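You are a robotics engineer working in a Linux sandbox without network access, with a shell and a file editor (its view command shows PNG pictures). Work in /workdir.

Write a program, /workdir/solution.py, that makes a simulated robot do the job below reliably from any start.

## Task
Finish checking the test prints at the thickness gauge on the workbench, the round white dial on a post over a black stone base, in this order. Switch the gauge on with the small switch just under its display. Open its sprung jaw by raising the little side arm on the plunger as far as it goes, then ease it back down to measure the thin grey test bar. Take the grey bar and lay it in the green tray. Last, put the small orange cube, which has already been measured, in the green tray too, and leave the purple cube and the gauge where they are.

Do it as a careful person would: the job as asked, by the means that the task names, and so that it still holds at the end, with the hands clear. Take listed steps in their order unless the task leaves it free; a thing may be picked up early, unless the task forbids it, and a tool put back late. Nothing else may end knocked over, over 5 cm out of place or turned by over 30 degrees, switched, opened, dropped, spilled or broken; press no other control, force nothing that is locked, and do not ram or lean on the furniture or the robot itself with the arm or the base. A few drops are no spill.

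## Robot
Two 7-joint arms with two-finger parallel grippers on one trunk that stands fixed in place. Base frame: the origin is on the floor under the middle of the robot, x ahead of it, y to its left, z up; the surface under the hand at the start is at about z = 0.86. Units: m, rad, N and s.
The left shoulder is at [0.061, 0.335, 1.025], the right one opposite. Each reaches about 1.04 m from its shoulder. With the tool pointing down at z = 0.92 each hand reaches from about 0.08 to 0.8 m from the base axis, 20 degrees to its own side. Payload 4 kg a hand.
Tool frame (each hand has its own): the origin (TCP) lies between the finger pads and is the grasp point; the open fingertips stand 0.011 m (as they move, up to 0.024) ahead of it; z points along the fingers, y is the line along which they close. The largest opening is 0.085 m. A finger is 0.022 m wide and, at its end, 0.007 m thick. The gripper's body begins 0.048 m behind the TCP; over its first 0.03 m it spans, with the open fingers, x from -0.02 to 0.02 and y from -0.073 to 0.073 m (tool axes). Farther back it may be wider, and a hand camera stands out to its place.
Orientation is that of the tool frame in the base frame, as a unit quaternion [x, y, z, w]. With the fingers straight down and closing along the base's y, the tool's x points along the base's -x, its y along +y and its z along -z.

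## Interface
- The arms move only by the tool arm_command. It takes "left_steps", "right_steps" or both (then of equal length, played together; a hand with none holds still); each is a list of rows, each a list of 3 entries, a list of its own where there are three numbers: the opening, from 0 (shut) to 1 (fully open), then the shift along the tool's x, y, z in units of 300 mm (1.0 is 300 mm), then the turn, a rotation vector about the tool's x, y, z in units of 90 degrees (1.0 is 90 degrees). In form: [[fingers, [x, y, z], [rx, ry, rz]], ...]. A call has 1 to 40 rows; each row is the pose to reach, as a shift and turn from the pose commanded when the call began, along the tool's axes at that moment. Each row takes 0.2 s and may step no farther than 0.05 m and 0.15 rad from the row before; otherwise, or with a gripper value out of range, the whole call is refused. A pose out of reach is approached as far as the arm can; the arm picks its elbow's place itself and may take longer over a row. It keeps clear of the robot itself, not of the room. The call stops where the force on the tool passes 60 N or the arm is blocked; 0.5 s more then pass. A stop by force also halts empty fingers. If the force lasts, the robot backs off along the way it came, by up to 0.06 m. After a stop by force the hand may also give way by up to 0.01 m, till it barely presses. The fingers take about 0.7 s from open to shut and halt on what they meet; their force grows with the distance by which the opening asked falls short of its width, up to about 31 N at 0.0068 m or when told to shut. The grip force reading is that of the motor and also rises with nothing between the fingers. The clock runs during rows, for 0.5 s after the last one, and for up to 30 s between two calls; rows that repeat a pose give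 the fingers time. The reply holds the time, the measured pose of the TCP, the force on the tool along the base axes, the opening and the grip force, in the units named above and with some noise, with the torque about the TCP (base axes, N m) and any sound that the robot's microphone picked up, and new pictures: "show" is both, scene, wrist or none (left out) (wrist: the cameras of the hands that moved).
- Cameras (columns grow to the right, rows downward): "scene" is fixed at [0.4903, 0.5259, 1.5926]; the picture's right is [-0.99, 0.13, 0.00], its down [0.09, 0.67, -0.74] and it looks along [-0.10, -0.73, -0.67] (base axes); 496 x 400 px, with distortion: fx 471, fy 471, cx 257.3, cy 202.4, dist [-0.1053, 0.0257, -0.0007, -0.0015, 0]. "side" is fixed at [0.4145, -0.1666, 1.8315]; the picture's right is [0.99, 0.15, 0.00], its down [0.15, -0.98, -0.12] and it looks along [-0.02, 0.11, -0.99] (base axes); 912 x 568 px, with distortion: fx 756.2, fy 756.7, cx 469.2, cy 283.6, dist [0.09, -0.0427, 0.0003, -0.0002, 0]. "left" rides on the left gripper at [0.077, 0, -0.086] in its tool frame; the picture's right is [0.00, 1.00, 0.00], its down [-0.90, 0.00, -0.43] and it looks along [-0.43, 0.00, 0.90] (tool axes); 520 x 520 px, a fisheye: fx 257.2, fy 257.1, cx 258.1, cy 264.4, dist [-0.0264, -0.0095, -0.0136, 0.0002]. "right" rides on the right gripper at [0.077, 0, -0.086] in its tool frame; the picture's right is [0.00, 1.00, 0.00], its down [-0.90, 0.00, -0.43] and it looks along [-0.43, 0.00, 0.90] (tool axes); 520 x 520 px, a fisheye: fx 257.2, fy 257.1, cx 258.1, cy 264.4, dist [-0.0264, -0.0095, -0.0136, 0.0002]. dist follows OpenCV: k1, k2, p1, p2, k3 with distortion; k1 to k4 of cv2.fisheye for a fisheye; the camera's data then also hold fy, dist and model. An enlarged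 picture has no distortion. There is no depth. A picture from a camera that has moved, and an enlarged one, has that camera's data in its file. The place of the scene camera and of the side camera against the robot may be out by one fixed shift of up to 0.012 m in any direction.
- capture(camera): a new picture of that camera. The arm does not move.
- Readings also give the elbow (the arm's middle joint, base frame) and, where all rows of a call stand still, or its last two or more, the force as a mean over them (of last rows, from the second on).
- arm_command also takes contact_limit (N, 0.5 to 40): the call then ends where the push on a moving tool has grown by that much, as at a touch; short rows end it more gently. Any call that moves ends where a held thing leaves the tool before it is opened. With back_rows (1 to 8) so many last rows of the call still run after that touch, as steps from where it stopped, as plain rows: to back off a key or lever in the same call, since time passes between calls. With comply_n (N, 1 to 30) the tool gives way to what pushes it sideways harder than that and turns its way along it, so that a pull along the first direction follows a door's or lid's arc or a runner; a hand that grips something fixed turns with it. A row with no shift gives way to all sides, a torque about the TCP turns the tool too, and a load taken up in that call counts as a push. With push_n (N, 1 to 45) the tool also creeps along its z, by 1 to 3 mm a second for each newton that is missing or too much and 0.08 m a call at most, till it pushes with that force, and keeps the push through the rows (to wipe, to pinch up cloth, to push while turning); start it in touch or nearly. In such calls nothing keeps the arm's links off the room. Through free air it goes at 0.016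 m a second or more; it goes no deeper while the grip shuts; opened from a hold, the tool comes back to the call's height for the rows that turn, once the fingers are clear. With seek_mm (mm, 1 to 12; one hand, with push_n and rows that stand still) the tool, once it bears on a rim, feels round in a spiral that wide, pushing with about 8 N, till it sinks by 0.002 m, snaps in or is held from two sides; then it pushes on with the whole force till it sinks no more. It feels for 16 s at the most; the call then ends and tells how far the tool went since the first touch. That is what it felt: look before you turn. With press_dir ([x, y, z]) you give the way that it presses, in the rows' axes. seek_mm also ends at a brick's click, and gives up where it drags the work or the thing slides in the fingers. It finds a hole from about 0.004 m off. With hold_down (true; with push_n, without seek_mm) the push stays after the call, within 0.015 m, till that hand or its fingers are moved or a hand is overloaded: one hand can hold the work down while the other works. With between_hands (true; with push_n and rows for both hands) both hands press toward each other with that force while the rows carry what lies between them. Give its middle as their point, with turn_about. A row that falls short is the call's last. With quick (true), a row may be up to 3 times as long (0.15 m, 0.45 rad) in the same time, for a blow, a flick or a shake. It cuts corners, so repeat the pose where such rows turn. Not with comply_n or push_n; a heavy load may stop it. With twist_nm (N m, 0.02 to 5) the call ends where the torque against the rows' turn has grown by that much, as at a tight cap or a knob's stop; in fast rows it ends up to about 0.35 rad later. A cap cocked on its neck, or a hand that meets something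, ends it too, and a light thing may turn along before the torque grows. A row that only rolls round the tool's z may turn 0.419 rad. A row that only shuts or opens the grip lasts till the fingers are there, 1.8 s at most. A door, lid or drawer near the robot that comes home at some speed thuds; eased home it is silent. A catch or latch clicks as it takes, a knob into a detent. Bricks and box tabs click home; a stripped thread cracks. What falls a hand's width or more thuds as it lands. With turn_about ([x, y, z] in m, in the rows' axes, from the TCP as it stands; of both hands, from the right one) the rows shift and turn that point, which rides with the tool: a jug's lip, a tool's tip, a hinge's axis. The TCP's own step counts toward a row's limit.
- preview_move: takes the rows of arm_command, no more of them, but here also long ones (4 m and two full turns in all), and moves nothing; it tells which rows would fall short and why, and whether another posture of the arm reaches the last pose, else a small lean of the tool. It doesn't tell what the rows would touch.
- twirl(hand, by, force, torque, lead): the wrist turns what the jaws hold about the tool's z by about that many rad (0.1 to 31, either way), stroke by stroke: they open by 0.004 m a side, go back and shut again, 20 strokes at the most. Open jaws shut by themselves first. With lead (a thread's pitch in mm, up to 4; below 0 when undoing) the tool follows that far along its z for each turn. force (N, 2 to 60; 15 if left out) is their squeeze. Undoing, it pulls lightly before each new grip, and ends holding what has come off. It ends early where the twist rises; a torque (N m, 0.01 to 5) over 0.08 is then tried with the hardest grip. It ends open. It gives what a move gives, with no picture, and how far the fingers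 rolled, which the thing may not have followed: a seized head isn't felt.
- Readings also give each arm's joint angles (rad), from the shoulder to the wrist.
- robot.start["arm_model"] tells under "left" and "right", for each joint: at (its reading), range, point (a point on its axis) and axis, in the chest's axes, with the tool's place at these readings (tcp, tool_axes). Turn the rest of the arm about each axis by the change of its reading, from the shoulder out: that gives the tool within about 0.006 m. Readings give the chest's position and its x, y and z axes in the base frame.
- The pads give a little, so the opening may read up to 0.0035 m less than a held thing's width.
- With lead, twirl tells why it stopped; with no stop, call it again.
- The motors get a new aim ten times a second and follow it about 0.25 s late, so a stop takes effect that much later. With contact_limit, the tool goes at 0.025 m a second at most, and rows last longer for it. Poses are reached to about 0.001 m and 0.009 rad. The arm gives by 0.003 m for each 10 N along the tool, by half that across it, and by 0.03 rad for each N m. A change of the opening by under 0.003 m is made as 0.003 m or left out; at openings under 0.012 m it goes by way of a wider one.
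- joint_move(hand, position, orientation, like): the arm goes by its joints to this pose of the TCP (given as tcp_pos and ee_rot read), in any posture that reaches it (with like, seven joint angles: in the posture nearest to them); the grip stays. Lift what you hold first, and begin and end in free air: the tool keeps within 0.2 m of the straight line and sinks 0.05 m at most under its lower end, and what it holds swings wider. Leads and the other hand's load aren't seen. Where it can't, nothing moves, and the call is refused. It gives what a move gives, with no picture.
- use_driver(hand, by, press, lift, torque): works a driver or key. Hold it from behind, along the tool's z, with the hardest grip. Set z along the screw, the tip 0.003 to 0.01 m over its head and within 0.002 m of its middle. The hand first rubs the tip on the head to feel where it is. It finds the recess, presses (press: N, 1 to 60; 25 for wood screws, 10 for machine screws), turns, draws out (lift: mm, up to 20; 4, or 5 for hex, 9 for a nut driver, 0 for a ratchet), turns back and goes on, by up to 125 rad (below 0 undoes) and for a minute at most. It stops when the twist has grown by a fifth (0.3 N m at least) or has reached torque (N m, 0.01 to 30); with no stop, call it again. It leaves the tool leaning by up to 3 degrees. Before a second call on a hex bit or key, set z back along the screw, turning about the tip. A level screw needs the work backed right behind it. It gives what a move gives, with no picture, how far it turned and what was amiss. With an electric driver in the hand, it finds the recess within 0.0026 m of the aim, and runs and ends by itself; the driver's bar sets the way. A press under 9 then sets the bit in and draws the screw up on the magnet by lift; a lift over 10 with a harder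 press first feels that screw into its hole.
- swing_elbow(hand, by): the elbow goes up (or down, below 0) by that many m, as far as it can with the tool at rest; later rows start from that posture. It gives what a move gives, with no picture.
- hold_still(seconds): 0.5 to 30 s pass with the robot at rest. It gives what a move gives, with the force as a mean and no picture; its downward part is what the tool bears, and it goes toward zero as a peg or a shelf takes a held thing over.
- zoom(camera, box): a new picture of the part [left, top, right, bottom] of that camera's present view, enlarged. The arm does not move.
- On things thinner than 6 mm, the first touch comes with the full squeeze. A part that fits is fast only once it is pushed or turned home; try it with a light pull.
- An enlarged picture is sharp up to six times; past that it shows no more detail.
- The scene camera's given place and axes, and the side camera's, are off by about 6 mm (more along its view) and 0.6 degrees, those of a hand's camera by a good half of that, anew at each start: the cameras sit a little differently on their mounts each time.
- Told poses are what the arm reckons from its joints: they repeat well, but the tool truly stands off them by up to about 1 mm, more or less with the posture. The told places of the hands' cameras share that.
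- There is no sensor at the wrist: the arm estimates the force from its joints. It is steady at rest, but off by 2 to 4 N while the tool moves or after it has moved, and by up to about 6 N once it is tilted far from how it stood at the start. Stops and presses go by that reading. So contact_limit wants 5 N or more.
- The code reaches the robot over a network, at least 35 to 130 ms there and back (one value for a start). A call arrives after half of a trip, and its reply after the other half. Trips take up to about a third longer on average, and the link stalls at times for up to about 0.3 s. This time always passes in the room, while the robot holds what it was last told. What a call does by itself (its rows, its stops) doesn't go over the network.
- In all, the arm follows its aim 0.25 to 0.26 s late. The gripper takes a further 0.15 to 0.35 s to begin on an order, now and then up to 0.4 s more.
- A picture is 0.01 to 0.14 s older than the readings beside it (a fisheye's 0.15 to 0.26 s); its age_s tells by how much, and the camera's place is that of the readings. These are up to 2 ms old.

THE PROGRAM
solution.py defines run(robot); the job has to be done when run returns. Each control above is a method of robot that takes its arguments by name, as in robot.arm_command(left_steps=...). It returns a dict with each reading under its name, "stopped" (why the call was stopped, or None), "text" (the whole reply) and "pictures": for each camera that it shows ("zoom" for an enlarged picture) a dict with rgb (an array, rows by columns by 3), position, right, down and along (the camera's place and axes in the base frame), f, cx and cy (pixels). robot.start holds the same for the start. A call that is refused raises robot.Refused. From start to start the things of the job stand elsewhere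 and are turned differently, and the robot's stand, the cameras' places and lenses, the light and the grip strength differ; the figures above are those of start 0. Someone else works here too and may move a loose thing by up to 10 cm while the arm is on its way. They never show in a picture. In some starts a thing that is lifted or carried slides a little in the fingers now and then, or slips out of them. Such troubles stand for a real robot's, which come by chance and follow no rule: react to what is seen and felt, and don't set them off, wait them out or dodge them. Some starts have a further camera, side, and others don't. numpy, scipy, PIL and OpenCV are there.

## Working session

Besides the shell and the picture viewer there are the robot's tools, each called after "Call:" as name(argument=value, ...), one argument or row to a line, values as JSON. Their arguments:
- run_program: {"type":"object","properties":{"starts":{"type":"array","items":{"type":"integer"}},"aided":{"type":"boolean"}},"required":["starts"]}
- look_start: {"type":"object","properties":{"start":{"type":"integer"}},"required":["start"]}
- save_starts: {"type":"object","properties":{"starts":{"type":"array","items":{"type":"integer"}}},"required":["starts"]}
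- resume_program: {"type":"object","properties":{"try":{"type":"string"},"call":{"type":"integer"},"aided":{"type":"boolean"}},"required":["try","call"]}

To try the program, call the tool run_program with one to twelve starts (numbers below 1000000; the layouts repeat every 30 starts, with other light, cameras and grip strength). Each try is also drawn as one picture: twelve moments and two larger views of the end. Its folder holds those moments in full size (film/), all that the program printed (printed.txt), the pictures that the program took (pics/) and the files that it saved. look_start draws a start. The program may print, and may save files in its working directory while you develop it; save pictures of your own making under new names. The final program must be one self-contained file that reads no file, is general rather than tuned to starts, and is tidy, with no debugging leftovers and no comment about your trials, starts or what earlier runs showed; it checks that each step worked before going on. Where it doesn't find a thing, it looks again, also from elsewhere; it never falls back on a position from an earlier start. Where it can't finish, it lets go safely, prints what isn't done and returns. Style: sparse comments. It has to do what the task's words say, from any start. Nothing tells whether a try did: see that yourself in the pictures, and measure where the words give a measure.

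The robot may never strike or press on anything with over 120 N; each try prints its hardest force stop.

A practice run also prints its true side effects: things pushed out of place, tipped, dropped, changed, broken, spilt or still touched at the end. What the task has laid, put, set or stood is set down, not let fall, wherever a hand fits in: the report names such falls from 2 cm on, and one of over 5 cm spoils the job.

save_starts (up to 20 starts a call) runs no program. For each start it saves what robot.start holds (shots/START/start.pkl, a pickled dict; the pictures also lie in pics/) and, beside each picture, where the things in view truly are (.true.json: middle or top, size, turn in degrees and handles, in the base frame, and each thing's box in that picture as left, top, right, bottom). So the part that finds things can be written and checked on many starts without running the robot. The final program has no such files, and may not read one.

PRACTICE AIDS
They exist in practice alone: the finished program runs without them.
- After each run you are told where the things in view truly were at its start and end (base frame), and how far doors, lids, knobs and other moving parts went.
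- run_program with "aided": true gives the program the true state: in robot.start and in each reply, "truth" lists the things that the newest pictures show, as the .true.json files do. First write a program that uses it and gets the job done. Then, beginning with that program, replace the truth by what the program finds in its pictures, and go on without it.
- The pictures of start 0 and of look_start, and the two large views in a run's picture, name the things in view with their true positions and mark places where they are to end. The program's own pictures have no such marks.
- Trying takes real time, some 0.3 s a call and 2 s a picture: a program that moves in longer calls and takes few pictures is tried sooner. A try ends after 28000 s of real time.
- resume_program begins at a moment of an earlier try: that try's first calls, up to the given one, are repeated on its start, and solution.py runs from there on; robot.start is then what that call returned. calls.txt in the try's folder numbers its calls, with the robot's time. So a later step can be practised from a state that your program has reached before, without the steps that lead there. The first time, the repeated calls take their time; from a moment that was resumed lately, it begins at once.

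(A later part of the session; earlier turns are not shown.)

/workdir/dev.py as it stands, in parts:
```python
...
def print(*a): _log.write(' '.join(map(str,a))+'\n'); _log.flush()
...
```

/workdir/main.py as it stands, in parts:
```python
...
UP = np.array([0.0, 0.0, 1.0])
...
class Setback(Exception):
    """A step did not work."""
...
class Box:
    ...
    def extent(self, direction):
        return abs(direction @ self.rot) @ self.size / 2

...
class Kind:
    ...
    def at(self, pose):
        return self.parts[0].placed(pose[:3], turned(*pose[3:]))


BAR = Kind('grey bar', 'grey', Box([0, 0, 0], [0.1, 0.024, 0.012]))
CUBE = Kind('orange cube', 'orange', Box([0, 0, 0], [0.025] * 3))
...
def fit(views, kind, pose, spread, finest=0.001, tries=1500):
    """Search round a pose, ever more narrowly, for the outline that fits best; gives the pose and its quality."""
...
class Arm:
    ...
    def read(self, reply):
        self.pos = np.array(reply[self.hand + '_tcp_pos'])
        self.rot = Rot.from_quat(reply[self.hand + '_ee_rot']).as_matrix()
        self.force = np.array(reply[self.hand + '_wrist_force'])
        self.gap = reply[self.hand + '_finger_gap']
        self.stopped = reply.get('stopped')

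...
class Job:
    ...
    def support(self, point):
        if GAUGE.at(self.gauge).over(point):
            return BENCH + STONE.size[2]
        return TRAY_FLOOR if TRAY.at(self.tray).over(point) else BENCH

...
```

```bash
        if norm(arm.pos - goal[0]) > 0.01 or Rot.from_matrix(arm.rot.T @ hanging(*goal[1:])).magnitude() > 0.1:
            arm.attempt(arm.route(arm.now(), goal, 0.6))
        if arm.held is None and arm.grip < 1:
            arm.fingers(OPEN)

    def clear_for(self, arm):
        self.withdraw(self.right if arm is self.left else self.left, self.PARKED, 0)

    def let_go(self):
        for arm in self.arms:
            if arm.held is not None:
                arm.held = None
                arm.shift(UP * (BENCH + 0.02 - arm.pos[2]), step=0.003, contact_limit=6)
            if arm.grip == 0 and arm.rot[2, 2] < -0.5:
                arm.fingers(0.045)

    # ---- the gauge

    def get_ready(self):
        for arm in self.arms:
            self.withdraw(arm, self.LOOKOUTS[0][0], 0)
        for arm in self.arms:
            for wound in (110, 75, 150, 40):
                arm.follow(arm.route(arm.now(), arm.stance([0.38, 0.18 * arm.side, 1.1], rad(wound), 0)))
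                if arm.calibrate():
                    break
            self.withdraw(arm, self.PARKED if arm is self.left else self.LOOKOUTS[0][0], 0)
        self.right.repose([0.54, -0.13, 1.15], level(rad(20), rad(5)), [0.5, 0.1, 0, 2.2, -0.2, -0.7, 0.2])

    def leave_gauge(self):
        arm = self.right
        if arm.rot[2, 2] > -0.5:
            arm.shift(np.array([min(0.56 - arm.pos[0], 0), 0, 0]), step=0.015)
            arm.follow([(np.array([0.54, -0.13, 1.15]), level(rad(20), rad(5)))])
            arm.repose([0.38, -0.17, 1.2], hanging(0), [0.47, 0.1, 0, 1.3, 0, 1.75, 2.65])

    def find_gauge(self):
        arm = self.right
        for pos in self.GAUGE_LOOKOUTS:
            arm.attempt([(np.array(pos), level(0, rad(20)))])
            view = arm.look()
            for pose, _ in search([view], GAUGE, (STONE.centre[2],) * 2, turn=0.5)[:3]:
                close = arm.zoom(view, pose[:3] + [0, 0, 0.11], 0.14)
                pose, quality = fit([close], GAUGE, pose, [0.02, 0.02, 0.006, 0.15, 0, 0])
                if quality > 0.42:
                    self.gauge = pose
                    return
        raise Setback('the gauge was not found')

    def face_gauge(self):
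        """Stand before the gauge, measure where it is, and give a straightened picture of its display."""
        arm = self.right
        for _ in range(3):
            if self.gauge is None:
                self.find_gauge()
            arm.follow([(self.at_gauge(-0.14, 0, 0.17), level(self.gauge[3], rad(15)))])
            arm.fingers(OPEN)
            view = arm.look()
            pose, quality = fit([arm.zoom(view, self.at_gauge(-0.03, 0, 0.115), 0.11)], GAUGE, self.gauge,
                                [0.015, 0.015, 0.006, 0.1, 0, 0])
            self.gauge = pose if quality > 0.42 else None
            if self.gauge is not None:
                y, z = np.meshgrid(np.linspace(0.0195, -0.0195, 100), np.linspace(0.2022, 0.193, 24))
                points = pose[:3] + np.dstack([np.full_like(y, -0.0155), y, z]) @ turned(pose[3]).T
                return np.nan_to_num(arm.zoom(view, points[12, 50], 0.04).sample('light', points))
        raise Setback('the gauge was not found')

    def poke(self, *points):
        """Poses that put the upper edge of the shut fingertips at these points of the gauge's frame."""
        rot = level(self.gauge[3], rad(15))
        return [(self.at_gauge(*point) - rot @ [0.011, 0, fingertip(0)], rot) for point in points]

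    def switch_on(self):
        arm = self.right
        for depth in (-0.029, -0.026, -0.033, None):
            self.reading = self.face_gauge()
            if np.ptp(np.percentile(self.reading, [15, 85])) > 0.2:
                return
            if depth is None:
                raise Setback('the display stays blank')
            arm.fingers(0)
            arm.follow(self.poke((-0.07, 0, 0.145)), step=0.02)
            if arm.attempt(self.poke((depth, 0, 0.145)), step=0.004, contact_limit=10):
                arm.attempt(self.poke((depth, 0, 0.17)), step=0.002, contact_limit=20)
            arm.follow(self.poke((-0.036, 0, min(0.16, arm.pos[2] - BENCH)), (-0.1, 0, 0.16)), step=0.015)

    def raise_side_arm(self, x, y):
        """Lift until the hand stalls against a growing force; tells whether that stop was felt."""
        arm = self.right
        if not arm.attempt(self.poke((x, y, SIDE_ARM_TOP - 0.006)), step=0.002, rest=3, contact_limit=20):
            return False
        spring = arm.force[2]
        for _ in range(16):
            height = arm.pos[2]
            arm.shift(UP * 0.001, step=0.0004, rest=3)
            if spring - arm.force[2] > 2.8 and arm.pos[2] - height < 0.0005:
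                return True
        return False

    def measure(self):
        arm, x, y, under = self.right, 0.012, -0.04, SIDE_ARM_REST - 0.014
        for _ in range(3):
            arm.fingers(0)
            arm.follow(self.poke((-0.05, y, under)), step=0.025)
            topped = (arm.attempt(self.poke((x, y, under)), step=0.005, contact_limit=10)
                      and self.raise_side_arm(x, y))
            arm.shift(UP * (self.poke((x, y, under))[0][0][2] - arm.pos[2]), step=0.002, rest=5)
            arm.follow(self.poke((-0.07, y, under)), step=0.015)
            digits = self.reading[3:-3, 4:50]
            same = cv2.matchTemplate(self.face_gauge()[:, :54], digits, cv2.TM_CCOEFF_NORMED).max()
            if topped and same > 0.7:
                return
        raise Setback('the plunger did not come back onto the bar' if topped else 'no top stop was felt')

    # ---- finding the prints

    def survey(self, first=0):
        """Look down on the bench with both hands and find the tray."""
        for k in range(first, first + len(self.LOOKOUTS)):
            for arm in sorted(self.arms, key=lambda one: one.side * one.pos[1]):
                self.withdraw(arm, *self.LOOKOUTS[k % len(self.LOOKOUTS)])
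            self.views = [arm.look() for arm in self.arms]
            found = search(self.views, TRAY, (TRAY.size[2] / 2,) * 2)
            if found and found[0][1] > 0.45:
                self.tray = found[0][0]
                self.mark_free()
                return
        raise Setback('the green tray was not found')

    def support(self, point):
        if GAUGE.at(self.gauge).over(point):
            return BENCH + STONE.size[2]
        return TRAY_FLOOR if TRAY.at(self.tray).over(point) else BENCH

    def refine(self, views, kind, pose):
        """The best pose near a rough one: lying flat if that fits about as well, else leaning on something."""
        free, quality = fit(views, kind, pose, [0.014, 0.014, 0.014, 0.3, 0.35, 0.5])
        options = [(quality - 0.1, quality, free)]
        for roll in (0, np.pi / 2) if kind is BAR else (0,):
            flat = np.r_[free[:4], 0, roll]
            flat[2] = self.support(free[:3]) + kind.at(flat).extent(UP)
            if abs(flat[2] - free[2]) < 0.016:
                flat, quality = fit(views, kind, flat, [0.01, 0.01, 0, 0.15 if kind is BAR else 0.8, 0, 0])
                options.append((quality - 0.03 * roll, quality, flat))
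        _, quality, pose = max(options, key=lambda option: option[0])
        return pose, quality

    def inspect(self, kind, rough, variety):
        """Look at a place closely from two sides; gives the thing's pose if it is there."""
        points, options = hand_points(OPEN), []
        for arm, wound, tilt in itertools.product(self.arms, rad([30, 60, 100, 330]), rad([0, 15, 30])):
            _, yaw, _ = arm.stance(rough[:3], wound, tilt)
            rot = hanging(yaw, tilt)
            stances = [(rough[:3] - rot @ [0, aside, 0.16], yaw, tilt) for aside in (-0.035, 0.035)]
            strain = sum(arm.strain(*stance) for stance in stances) + 0.4 * tilt + variety * RANDOM.uniform(0, 0.4)
            if np.isfinite(strain) and self.clearance(points, [(stance[0], rot) for stance in stances]) > 0.015:
                options.append((strain, arm, stances))
        for _, arm, stances in sorted(options, key=lambda option: option[0])[:8]:
            self.clear_for(arm)
            way = self.clear_route(arm, arm.now(), stances[0], points)
            if way and arm.reaches(way + [(stances[1][0], way[-1][1])]):
                break
        else:
            return None
        close = []
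        for way in way, [(stances[1][0], way[-1][1])]:
            arm.follow(way)
            self.views.append(arm.look())
            close.append(arm.zoom(self.views[-1], rough[:3], kind.size[0] / 2 + 0.05))
        found = search(close, kind, (0.006, 0.055), rough, 0.06)
        if found:
            pose, quality = self.refine(close, kind, found[0][0])
            if quality > 0.6:
                return pose

    def locate(self, kind, near):
        """Find a thing, first near where it should be; places that failed a close look rank lower."""
        failed = []
        for k in range(5):
            self.survey(k)
            found = search(self.views, kind, (0.006, 0.05), near, 0.15) if near is not None else []
            found = [(pose, quality + 0.15) for pose, quality in found]
            if k or near is None:
                found += search(self.views, kind, (0.006, 0.05) if k else (kind.size[2] / 2,) * 2)
            if found:
                rough, _ = max(found, key=lambda one: one[1] - 0.2 * sum(norm((one[0] - bad)[:2]) < 0.03 for bad in failed))
                pose = self.inspect(kind, rough, min(k, 1))
                if pose is not None:
                    return pose
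                failed.append(rough)
        raise Setback(f'the {kind.name} was not found')

    def in_tray(self, kind, pose):
        return TRAY.at(self.tray).over(pose[:3]) and pose[2] + kind.at(pose).extent(UP) < TRAY_FLOOR + 0.04

    # ---- picking and laying

    def grasps(self, kind, thing):
        """Grasps with room for the hand, the easiest first."""
        axes = thing.rot.T[:1] if kind is BAR else thing.rot.T
        alongs = (0, -0.015, 0.015, -0.027, 0.027, -0.036, 0.036) if kind is BAR else (0,)
        options = []
        for axis, along, lean in itertools.product([*axes, *-axes], alongs, rad([0, -12, 12, 21, 29])):
            if abs(axis[2]) > 0.7:
                continue
            grasp = Grasp(thing, axis, along, lean)
            strains = [arm.strain(*grasp.stance) + arm.strain(*grasp.back(self.HOVER)) for arm in self.arms]
            if np.isfinite(strains).any():
                room = self.clearance(hand_points(grasp.opening),
                                      [(grasp.back(d)[0], grasp.rot) for d in (0, 0.02, 0.045, self.HOVER)])
                cost = 120 * max(0.011 - room, 0) + 0.6 * abs(lean) + 6 * abs(along)
                options += [(cost + strain / 2 + 0.3 * norm((self.tray[:3] - arm.shoulder)[:2]), arm, grasp)
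                            for arm, strain in zip(self.arms, strains) if np.isfinite(strain) and room > 0.001]
        return [option[1:] for option in sorted(options, key=lambda option: option[0])]

    def way_out(self, thing, grasp):
        """Positions for the hand: out from under the plunger, up, and back from the gauge to carrying height."""
        steps, corners = [grasp.pos], self.from_gauge(thing.skin())
        if thing.distance(self.at_gauge(0, 0, thing.centre[2] - BENCH)) < 0.003:
            steps.append(steps[-1] + turned(self.gauge[3]) @ [0, 0.02 - corners[:, 1].min(), 0])
        rise = self.CARRY - corners[:, 2].min()
        steps.append(steps[-1] + UP * max(rise - 0.015, 0.01))
        steps.append(steps[-1] + turned(self.gauge[3]) @ [-max(corners[:, 0].max() + 0.07, 0), 0, 0])
        steps.append(steps[-1] + UP * 0.015)
        return steps[1:]

    def laying_ways(self, arm, grasp, start):
        """Yield (way to above a free spot in the tray, the hand's position down there), the best first."""
        options = []
        for u, v, turn in itertools.product(np.arange(-0.075, 0.08, 0.015), np.arange(-0.045, 0.05, 0.015), range(24)):
            spot = np.r_[self.tray[:2], TRAY_FLOOR] + turned(self.tray[3]) @ [u, v, 0]
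            pos, yaw, tilt = grasp.laid(spot, self.tray[3] + rad(15 * turn))
            swing = abs(arm.wound(pos, yaw) - arm.wound(*start[:2]))
            cost = arm.strain(pos, yaw, tilt) + arm.strain(pos + self.CARRY * UP, yaw, tilt)
            options.append((cost + 0.1 * swing + 6 * np.hypot(u, v), pos, yaw, tilt))
        options = sorted((option for option in options if np.isfinite(option[0])), key=lambda option: option[0])
        letting_go, carrying = hand_points(grasp.opening, grasp.held), hand_points(grasp.width, grasp.held)
        letting_go = letting_go[(letting_go @ hanging(0, grasp.lean).T)[:, 2] < 0.06]
        rooms = {}
        for wanted in (0.013, 0.006):
            for k, (_, pos, yaw, tilt) in enumerate(options):
                if k not in rooms:
                    rooms[k] = self.clearance(letting_go, [(pos, hanging(yaw, tilt))])
                if rooms[k] > wanted:
                    rooms[k] = -1
                    way = self.clear_route(arm, start, (pos + self.CARRY * UP, yaw, tilt), carrying)
                    if way:
                        yield way, pos

    def plan(self, kind, thing):
        self.mark_free(thing)
        for arm, grasp in self.grasps(kind, thing)[:40]:
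            out = self.way_out(thing, grasp)
            ways = list(itertools.islice(self.laying_ways(arm, grasp, (out[-1], *grasp.stance[1:])), 0, 12, 4))
            if not ways:
                continue
            if arm.pos[2] > 1.15:
                self.clear_for(arm)
            there = self.clear_route(arm, arm.now(), grasp.back(self.HOVER), hand_points(OPEN))
            if not there:
                continue
            picking = there + [(pos, grasp.rot) for pos in [grasp.pos] + out]
            if arm.reaches(picking) and any(arm.reaches(picking + way + [(pos, way[-1][1])]) for way, pos in ways):
                return arm, grasp, there
        raise Setback(f'no way to take the {kind.name} was found')

    def pick(self, kind, pose):
        thing = kind.at(pose)
        arm, grasp, there = self.plan(kind, thing)
        arm.follow(there)
        view = arm.zoom(arm.look(), thing.centre, kind.size[0] / 2 + 0.04)
        now, quality = fit([view], kind, pose, [0.008, 0.008, 0, 0.1, 0, 0])
        if quality < 0.5:
            raise Setback(f'the {kind.name} is no longer there')
        goal = grasp.pos + (now - pose)[:3] * (pose[4] == 0)
        arm.fingers(grasp.opening)
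        arm.follow([(goal - 0.04 * grasp.rot[:, 2], grasp.rot)], step=0.015)
        arm.attempt([(goal, grasp.rot)], step=0.004, contact_limit=8)
        if norm(arm.pos - goal) > 0.006:
            raise Setback(f'the fingers met something beside the {kind.name}')
        arm.fingers(0)
        if min(abs(arm.gap - kind.size)) > 0.005:
            raise Setback(f'the fingers did not get the {kind.name}')
        arm.held = grasp.held
        out = [(pos + goal - grasp.pos, grasp.rot) for pos in self.way_out(thing, grasp)]
        if len(out) > 3:
            arm.follow([out.pop(0)], step=0.003, contact_limit=15)
        arm.follow(out, step=0.015)
        return arm, grasp

    def lay(self, kind, arm, grasp):
        for _ in range(3):
            for way, pos in itertools.islice(self.laying_ways(arm, grasp, arm.now()), 0, 60, 4):
                if arm.reaches(way + [(pos, way[-1][1])]):
                    break
            else:
                raise Setback('no free spot in the tray can be reached')
            arm.follow(way, step=0.025)
            tray, quality = fit([arm.look()], TRAY, self.tray, [0.015, 0.015, 0, 0.1, 0, 0], 0.002)
            if quality > 0.5 and norm(tray[:2] - self.tray[:2]) < 0.01:
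                break
            self.survey()
            self.clear_for(arm)
        else:
            raise Setback('the tray does not stay in its place')
        rot = way[-1][1]
        arm.follow([(pos + 0.025 * UP, rot)], step=0.012)
        for limit in (6, 10):
            arm.attempt([(pos - 0.01 * UP, rot)], step=0.002, contact_limit=limit)
            if arm.pos[2] < pos[2] + 0.004:
                break
        laid = arm.held.placed(arm.pos, arm.rot)
        arm.fingers(grasp.opening)
        arm.follow([(arm.pos + 0.06 * UP, rot), (arm.pos + 0.06 * UP - 0.04 * rot[:, 2], rot)], step=0.02)
        arm.fingers(OPEN)
        return laid.centre

    def seen_in_tray(self, kind, views, near, within):
        found = search(views, kind, (0.009, 0.016), near, within)
        return bool(found) and found[0][1] > 0.5 and self.in_tray(kind, found[0][0])

    def put_in_tray(self, kind, near, set_down=False):
        trouble = None
        for _ in range(6):
            pose = self.locate(kind, near)
            if set_down and self.in_tray(kind, pose):
                return
            near, set_down = pose, False
            try:
                arm, grasp = self.pick(kind, pose)
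                near, set_down = self.lay(kind, arm, grasp), True
                if self.seen_in_tray(kind, [arm.zoom(arm.look(), near, 0.09)], near, 0.06):
                    return
            except Setback as setback:
                trouble = setback
                print(f'{kind.name}: {trouble}; trying again')
                arm = min(self.arms, key=lambda one: one.pos[2])
                if arm.grip == 0:
                    near = arm.pos
                self.let_go()
        raise trouble or Setback(f'the {kind.name} does not stay in the tray')

    def put_bar(self):
        self.leave_gauge()
        self.put_in_tray(BAR, self.at_gauge(-0.02, 0, 0))

    def put_cube(self):
        self.put_in_tray(CUBE, None)

    def check_tray(self):
        self.survey()
        for kind in BAR, CUBE:
            if not self.seen_in_tray(kind, self.views, self.tray, 0.15):
                self.put_in_tray(kind, self.tray, set_down=True)
                self.survey()

    def stand_clear(self):
        self.let_go()
        self.leave_gauge()
        for arm in self.arms:
            if arm.pos[2] < 1.15:
                self.withdraw(arm, *self.LOOKOUTS[0])


def run(robot):
    job = Job(robot)
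    steps = [('get the arms ready', job.get_ready),
             ('switch the gauge on', job.switch_on),
             ('raise the plunger and ease it back down', job.measure),
             ('lay the grey bar in the tray', job.put_bar),
             ('put the orange cube in the tray', job.put_cube),
             ('check that both lie in the tray', job.check_tray)]
    try:
        while steps:
            steps[0][1]()
            steps.pop(0)
        print('Done: the gauge is on, the bar is measured, and bar and cube lie in the tray.')
    except (Setback, robot.Refused) as trouble:
        print(f'Stopped, because {trouble}. Not done: ' + '; '.join(what for what, _ in steps) + '.')
        try:
            job.stand_clear()
        except (Setback, robot.Refused) as more:
            print(f'The hands could not be moved clear: {more}.')
E
cat > dev.py <<'E'


# ======== development wrapper ========
import builtins, pickle, traceback, time
_log=open('log.txt','w')
def print(*a): _log.write(' '.join(map(str,a))+'\n'); _log.flush()
np.set_printoptions(suppress=True,precision=4,linewidth=200)
class Log:
    def __init__(s,robot):
        s.r=robot; s.start=robot.start; s.Refused=robot.Refused; s.known={}; s.n=0; s.saved=[]; s.clock=0
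        s.note(robot.start,'start',{})
    def note(s,r,name,kw):
        s.clock=r.get('clock',s.clock)
        for t in r.get('truth') or []:
            if 'centre' not in t: continue
            n=t['name']
            if n=='test cube':
                if 'purple' in s.known: n='purple' if norm(np.subtract(t['centre'],s.known['purple']['centre']))<0.012 else 'orange'
                else: n='purple' if t['yaw']==-90 else 'orange'
            if n in('drone battery','spool roller','finished sensor board') or 'drawer' in n: continue
            o=s.known.get(n)
            if o and (norm(np.subtract(o['centre'],t['centre']))>0.003 or abs(o.get('tilt',0)-t.get('tilt',0))>2):
                print(f'   [{s.n}] moved {n} {o["centre"]} {o.get("yaw")} -> {t["centre"]} {t.get("yaw")} tilt {t.get("tilt")} {t.get("now","")}')
            s.known[n]=t
        ex=[l for l in (r.get('text') or '').split('\n') if not l.startswith(('left','right','chest','clock')) and name not in('zoom','capture','preview_move')]
        if ex or r.get('stopped'): print(f'   [{s.n}] {name}',r.get('stopped'),ex)
        if name=='preview_move' and 'every row' not in r['text']: print(f'   [{s.n}] preview',r['text'][:200].replace('\n',' '))
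    def __getattr__(s,name):
        def call(**kw):
            r=getattr(s.r,name)(**kw); s.n+=1; s.note(r,name,kw); return r
        return call
LOG=None
def _truth(kind):
    K=LOG.known
    try:
        if kind is GAUGE: c=K['thickness gauge lifter']['centre']; return np.array([c[0],c[1]+0.021,BENCH,0,0,0])
        t=K[{BAR:'printed test bar',CUBE:'orange',TRAY:'done tray'}[kind]]; return np.r_[t['centre'],rad(t['yaw']),0,0]
    except KeyError: return None
def _err(kind,p):
    t=_truth(kind)
    if t is None: return f'at {np.round(p[:3],3)} {np.round(np.degrees(p[3:]))}'
    d=p-t; sym=4 if kind is CUBE else 2; d[3]=((d[3]*sym+np.pi)%(2*np.pi)-np.pi)/sym
    return f'err {np.round(d[:3]*1000,1)} {np.round(np.degrees(d[3:]),1)}'
_fit,_search,_depth=fit,search,[0]
def fit(views,kind,*a,**k):
    p,q=_fit(views,kind,*a,**k)
    if not _depth[0]: print(f'  [{LOG.n}] fit {kind.name} q {q:.2f}', _err(kind,p) if kind is not PADS else np.round((a[0]-p)[:3]@turned(*p[3:])*1000,1))
    return p,q
def search(views,kind,*a,**k):
    _depth[0]+=1; f=_search(views,kind,*a,**k); _depth[0]-=1
    print(f'  [{LOG.n}] search {kind.name}',[round(q,2) for _,q in f],_err(kind,f[0][0]) if f else None); return f
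_vi=View.__init__
def _vinit(s,pic,offset,hid,wood=None):
    _vi(s,pic,offset,hid,wood); LOG.saved.append((LOG.n,{k:v for k,v in pic.items() if k!='truth'},offset,[(b.centre,b.size,b.rot) for b in hid],wood,dict(LOG.known)))
View.__init__=_vinit
def _trace(cls,name,after=None):
    f=getattr(cls,name)
    def g(s,*a,**k):
        print(f'[{LOG.n}] t={LOG.clock:.0f} {name}'); t=time.process_time()
        r=f(s,*a,**k)
        if after: print('   ->',after(s,r,*a),f'cpu {time.process_time()-t:.1f}')
        return r
    setattr(cls,name,g)
for _n in ('switch_on','measure','put_bar','put_cube','check_tray','inspect','let_go'): _trace(Job,_n)
_trace(Job,'face_gauge',lambda s,r:(round(float(np.ptp(np.percentile(r,[15,85]))),2), None if s.reading is None else round(float(cv2.matchTemplate(r[:,:54],s.reading[3:-3,4:50],cv2.TM_CCOEFF_NORMED).max()),2)))
_trace(Job,'raise_side_arm',lambda s,r,*a:(r,s.right.pos[2],s.right.force))
_trace(Job,'plan',lambda s,r,*a:(r[0].hand,np.degrees([r[1].yaw,r[1].slope,r[1].lean]).round(),r[1].offset,round(s.clearance(hand_points(r[1].opening),[(r[1].pos,r[1].rot)]),4)))
_trace(Job,'pick',lambda s,r,*a:r[0].gap)
_trace(Job,'lay',lambda s,r,*a:(r,TRAY.at(s.tray).local(r)))
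_att=Arm.attempt
def _attempt(s,way,**k):
    ok=_att(s,way,**k)
    if not ok: print(f'   [{LOG.n}] short {s.hand}',np.round((s.pos-way[-1][0])*1000,1),round(Rot.from_matrix(s.rot.T@way[-1][1]).magnitude(),2),s.force)
    return ok
Arm.attempt=_attempt
_run=run
def run(robot):
    global LOG
    LOG=Log(robot)
    try: _run(LOG)
    except Exception: print(traceback.format_exc()); builtins.print('CRASH')
    finally:
        print('end',LOG.n,LOG.clock); pickle.dump(LOG.saved,open('views.pkl','wb'))
E
cat main.py dev.py > solution.py; python -c "import main"; wc -l main.py
```

```text
881 main.py
```

Call:
run_program(
  starts=[0],
  aided=true,
)

```text
start 0: the program ran to its end; ended at 183 s after 123 calls; force stops 0; side effects: none; picture: runs/009_start0/film.png
truly, at the start (base frame, m): thickness gauge power switch middle [0.688, -0.07, 1.026], turned to -24.0 degrees (shut -24.0, open 24.0); thickness gauge lifter middle [0.715, -0.091, 0.96], slid to 0.0115 (shut 0.0, open 0.05); printed test bar middle [0.691, -0.075, 0.901], turned 180.0 degrees; done tray top [0.32, -0.11, 0.863], turned -173.0 degrees; test cube middle [0.593, -0.069, 0.872], turned -38.0 degrees; drone battery middle [0.536, 0.127, 0.873], turned -88.0 degrees; drone battery middle [0.524, 0.192, 0.873], turned -82.0 degrees; drone battery middle [0.538, 0.062, 0.873], turned -90.0 degrees; drone battery charger power switch middle [0.653, 0.102, 0.883], turned to -24.0 degrees (shut -24.0, open 24.0); done tray middle [0.32, -0.11, 0.885], turned -173.0 degrees; test cube middle [0.54, -0.138, 0.872], turned -90.0 degrees; drone battery charger middle [0.74, 0.18, 0.889], turned -90.0 degrees; finished sensor board middle [0.547, 0.4, 0.864], turned -85.0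 degrees; spool roller middle [0.516, -0.2, 0.869], turned -94.0 degrees; board test jig lever middle [0.769, 0.385, 1.199], turned to -0.0 degrees (shut 0.0, open 95.0); spool roller middle [0.519, -0.275, 0.869], turned -96.0 degrees
truly, at the end (base frame, m): thickness gauge power switch middle [0.688, -0.07, 1.036], turned to 24.0 degrees (shut -24.0, open 24.0); thickness gauge lifter middle [0.715, -0.091, 0.949], slid to -0.0 (shut 0.0, open 0.05); printed test bar middle [0.321, -0.142, 0.869], turned 157.0 degrees; done tray top [0.32, -0.11, 0.863], turned -173.0 degrees; test cube middle [0.362, -0.093, 0.875], turned 7.0 degrees; done tray middle [0.32, -0.11, 0.885], turned -173.0 degrees; drone battery middle [0.524, 0.192, 0.873], turned -82.0 degrees; spool roller middle [0.516, -0.2, 0.869], turned -94.0 degrees; arbor press ram middle [0.72, -0.3, 1.123], slid to -0.0 (shut 0.0, open 0.07); drone battery middle [0.536, 0.127, 0.873], turned -88.0 degrees; test cube middle [0.54, -0.138, 0.872], turned -90.0 degrees; spool roller middle [0.519, -0.275, 0.869], turned -96.0 degrees; drone battery middle [0.538, 0.062, 0.873], turned -90.0 degrees; spool roller middle [0.53, -0.35, 0.869], turned -85.0 degrees
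truly, parts that move: thickness gauge power switch turns from -24 (shut) to 24 (open) degrees: -24 at the start, -24 to 24 on the way, 24 at the end; thickness gauge lifter slides from 0 (shut) to 50 (open) mm: 11.5 at the start, -0 to 50 on the way, -0 at the end; drone battery charger power switch turns from -24 (shut) to 24 (open) degrees: -24 at the start, -24 to -24 on the way, -24 at the end; board test jig lever turns from 0 (shut) to 95 (open) degrees: -0 at the start, -0 to -0 on the way, -0 at the end; arbor press ram slides from 0 (shut) to 70 (open) mm: -0 at the start, -0 to -0 on the way, -0 at the end; arbor press lever turns from 0 (shut) to 95 (open) degrees: -0 at the start, -0 to -0 on the way, -0 at the end; wire drawer slides from 0 (shut) to 340 (open) mm: 0 at the start, 0 to 0 on the way, 0 at the end; servos drawer slides from 0 (shut) to 340 (open) mm: 0 at the start, 0 to 0 on the way, 0 at the end
```

```bash
cd /workdir && cut -c1-220 runs/009_start0/log.txt
```

```text
  [5] fit finger pads q 0.56 [ 2.  -1.6 -3.6]
  [9] fit finger pads q 0.55 [ 0.7 -1.8 -4.7]
[11] t=24 switch_on
[11] t=24 face_gauge
  [13] search thickness gauge [0.5, 0.3, 0.29, 0.2, 0.12] err [5.2 1.4 0. ] [-0.3  0.   0. ]
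  [14] fit thickness gauge q 0.79 err [-2.4  0.7  3.7] [0.2 0.  0. ]
  [18] fit thickness gauge q 0.74 err [-0.6  0.4  1.3] [0.8 0.  0. ]
   -> (0.13, None) cpu 1.0
   [23] moved thickness gauge power switch [0.688, -0.07, 1.026] None -> [0.688, -0.07, 1.036] None tilt None 24.0
   [23] arm_command None ['heard: click']
[24] t=40 face_gauge
  [28] fit thickness gauge q 0.69 err [0.3 0.5 1. ] [0.5 0.  0. ]
   -> (0.95, 0.31) cpu 0.2
[29] t=43 measure
[32] t=50 raise_side_arm
   [33] moved thickness gauge lifter [0.715, -0.091, 0.96] None -> [0.715, -0.091, 0.992] None tilt None 0.0429
   [39] arm_command None ['heard: thud']
   -> (True, np.float64(0.9925), array([ -1.4,   0.3, -10.1])) cpu 0.0
   [43] moved thickness gauge lifter [0.715, -0.091, 0.999] None -> [0.715, -0.091, 0.96] None tilt None 0.0115
[44] t=80 face_gauge
  [48] fit thickness gauge q 0.68 err [-0.7  0.4  1.5] [0.3 0.  0. ]
   -> (0.99, 0.99) cpu 0.2
[49] t=83 put_bar
  [56] search green tray [0.56, 0.44, 0.27, 0.22, 0.21] err [-4.8 -2.8  0. ] [0.1 0.  0. ]
  [56] search grey bar [0.95, 0.71, 0.42, 0.36, 0.3] err [ 1.9 -0.9 -7.6] [-0.1  1.9  7.2]
[56] t=98 inspect
  [64] search grey bar [0.96, 0.58, 0.49, 0.22, 0.21] err [ 0.7 -2.5 -4.5] [-0.7  0.1 -2.1]
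  [64] fit grey bar q 0.90 err [-0.7 -2.1 -2.7] [-0.2 -0.1 10.8]
  [64] fit grey bar q 0.75 err [-2.9 -2.5  0. ] [-0.1  0.   0. ]
  [64] fit grey bar q 0.28 err [-7.   3.2  6. ] [ 1.6  0.  90. ]
[64] t=106 pick
[64] t=106 plan
   -> ('right', array([-0.,  0., 29.]), array([-0.0376,  0.    ,  0.0191]), np.float64(0.0109)) cpu 0.6
  [69] fit grey bar q 0.87 err [ 0.5 -0.4 -2.7] [ 0.2 -0.1 10.8]
   [74] moved thickness gauge lifter [0.715, -0.091, 0.96] None -> [0.715, -0.091, 0.949] None tilt None -0.0
   [74] moved printed test bar [0.691, -0.076, 0.901] -180.0 -> [0.691, -0.037, 0.901] -180.0 tilt 0 
   [75] moved printed test bar [0.691, -0.037, 0.901] -180.0 -> [0.595, -0.037, 0.95] -180.0 tilt 0 
   -> 0.024 cpu 0.8
[75] t=122 lay
   [77] moved printed test bar [0.595, -0.037, 0.95] -180.0 -> [0.32, -0.144, 0.949] 157.0 tilt 4 
  [78] fit green tray q 0.58 err [-2.3 -3.7  0. ] [-0.6  0.   0. ]
   [79] moved printed test bar [0.32, -0.144, 0.949] 157.0 -> [0.319, -0.143, 0.895] 157.0 tilt 4 
   [80] moved printed test bar [0.319, -0.143, 0.895] 157.0 -> [0.321, -0.142, 0.871] 157.0 tilt 2 
   [80] arm_command stopped in row 17 (right hand): the force on the tool changed by as much as was asked; the commanded pose now lies on the row's line, as far along as the tool got ["stopped in row 17 (right hand): the
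   [80] short right [1.  0.8 9.6] 0.01 [ 0.1 -1.  -0.6]
   -> (array([ 0.3201, -0.1418,  0.8711]), array([ 0.0013, -0.0294, -0.0139])) cpu 0.3
  [85] search grey bar [0.96, 0.56, 0.53] err [ 5.7 -3.8 -6.7] [ 0.2  3.5 -4.1]
[85] t=136 put_cube
  [90] search green tray [0.56, 0.29, 0.24, 0.23, 0.16] err [-3.6 -3.4  0. ] [-0.  0.  0.]
  [90] search orange cube [0.66, 0.43, 0.39, 0.35, 0.26] err [-1.7  0.8  0.5] [-11.2   0.    0. ]
[90] t=143 inspect
  [98] search orange cube [0.99, 0.85, 0.62] err [-3.9 -1.8  2.8] [-1.3 -4.   2.5]
  [98] fit orange cube q 0.96 err [-2.5 -2.1 -0. ] [-0.1 -3.1  1.2]
  [98] fit orange cube q 0.95 err [-3.  -1.8  0.5] [-0.4  0.   0. ]
[98] t=151 pick
[98] t=151 plan
   -> ('right', array([-38.,   0.,   0.]), array([-0.    ,  0.    ,  0.0124]), np.float64(0.0162)) cpu 0.7
  [103] fit orange cube q 0.99 err [-2.2  0.1  0.5] [0.4 0.  0. ]
   [108] moved orange [0.593, -0.07, 0.873] -39.0 -> [0.593, -0.071, 0.953] -39.0 tilt 0 
   -> 0.0248 cpu 0.8
[108] t=164 lay
   [110] moved orange [0.593, -0.071, 0.953] -39.0 -> [0.361, -0.093, 0.952] 7.0 tilt 1 
  [111] fit green tray q 0.90 err [-3.1 -2.3  0. ] [-0.1  0.   0. ]
   [112] moved orange [0.361, -0.093, 0.952] 7.0 -> [0.362, -0.093, 0.897] 7.0 tilt 1 
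   [113] moved orange [0.362, -0.093, 0.897] 7.0 -> [0.362, -0.093, 0.876] 7.0 tilt 1 
   [113] arm_command stopped in row 15 (right hand): the force on the tool changed by as much as was asked; the commanded pose now lies on the row's line, as far along as the tool got ["stopped in row 15 (right hand): th
   [113] short right [ 0.3 -0.3 13.6] 0.0 [ 0.4 -1.7  0. ]
   -> (array([ 0.3595, -0.0934,  0.8791]), array([ 0.0452,  0.0146, -0.0059])) cpu 0.4
  [118] search orange cube [0.98] err [  4.2  -0.7 -14.3] [3.9 2.8 7. ]
[118] t=177 check_tray
  [123] search green tray [0.62, 0.35, 0.31, 0.25, 0.22] err [-5. -2.  0.] [0.2 0.  0. ]
  [123] search grey bar [0.75, 0.45, 0.23, 0.17, 0.1] err [-1.2 -3.3 -5.7] [-1.1  2.3 26.7]
  [123] search orange cube [0.66] err [-0.7 -0.5 -8.4] [3.  6.8 6.1]
Done: the gauge is on, the bar is measured, and bar and cube lie in the tray.
end 123 183.0
```

View /workdir/runs/009_start0/film.png

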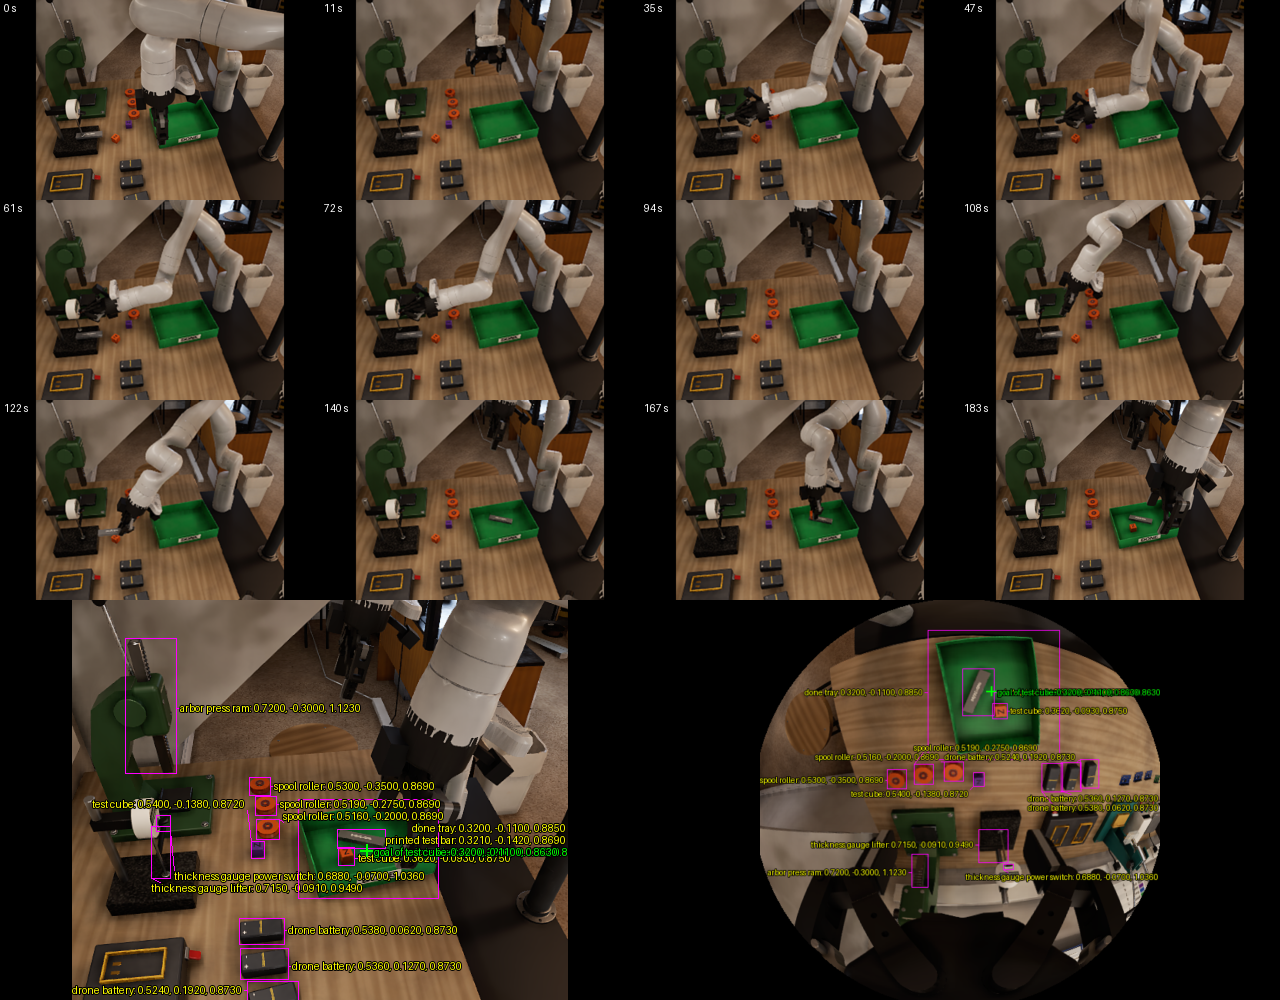

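```bash
cd /workdir && python - <<'E'
s=open('main.py').read()
s=s.replace("[15, 85])) > 0.2:","[15, 85])) > 0.42:")
a=s.index("        options = [(quality - 0.1, quality, free)]"); b=s.index("        _, quality, pose = max(options")
s=s[:a]+'''        options = [(quality - 0.1, quality, free)]
        for roll in (0, np.pi / 2) if kind is BAR else (0,):
            flat, quality = fit(views, kind, np.r_[free[:4], 0, roll], [0.01, 0.01, 0.01, 0.8 if kind is CUBE else 0.1, 0, 0])
            resting = self.support(flat[:3]) + kind.at(flat).extent(UP)
            if abs(flat[2] - resting) < 0.009:
                options.append((quality - 0.03 * roll, quality, np.r_[flat[:2], resting, flat[3:]]))
'''+s[b:]
s=s.replace("""        now, quality = fit([view], kind, pose, [0.008, 0.008, 0, 0.1, 0, 0])
        if quality < 0.5:
            raise Setback(f'the {kind.name} is no longer there')
        goal = grasp.pos + (now - pose)[:3] * (pose[4] == 0)
""","""        now, quality = fit([view], kind, pose, [0.008, 0.008, 0.002, 0.1, 0, 0])
        if quality < 0.5:
            raise Setback(f'the {kind.name} is no longer there')
        goal = grasp.pos + (now - pose)[:3] * [1, 1, 0]
""")
open('main.py','w').write(s)
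s=open('dev.py').read()
s=s.replace("""        if ex or r.get('stopped'): print(f'   [{s.n}] {name}',r.get('stopped'),ex)""","""        ex=[e[:60] for e in ex if not e.startswith('stopped')]
        if ex or r.get('stopped'): print(f'   [{s.n}] {name}',(r.get('stopped') or '')[:90],ex)""")
open('dev.py','w').write(s)
E
cat main.py dev.py > solution.py
```

```text
(no output)
```

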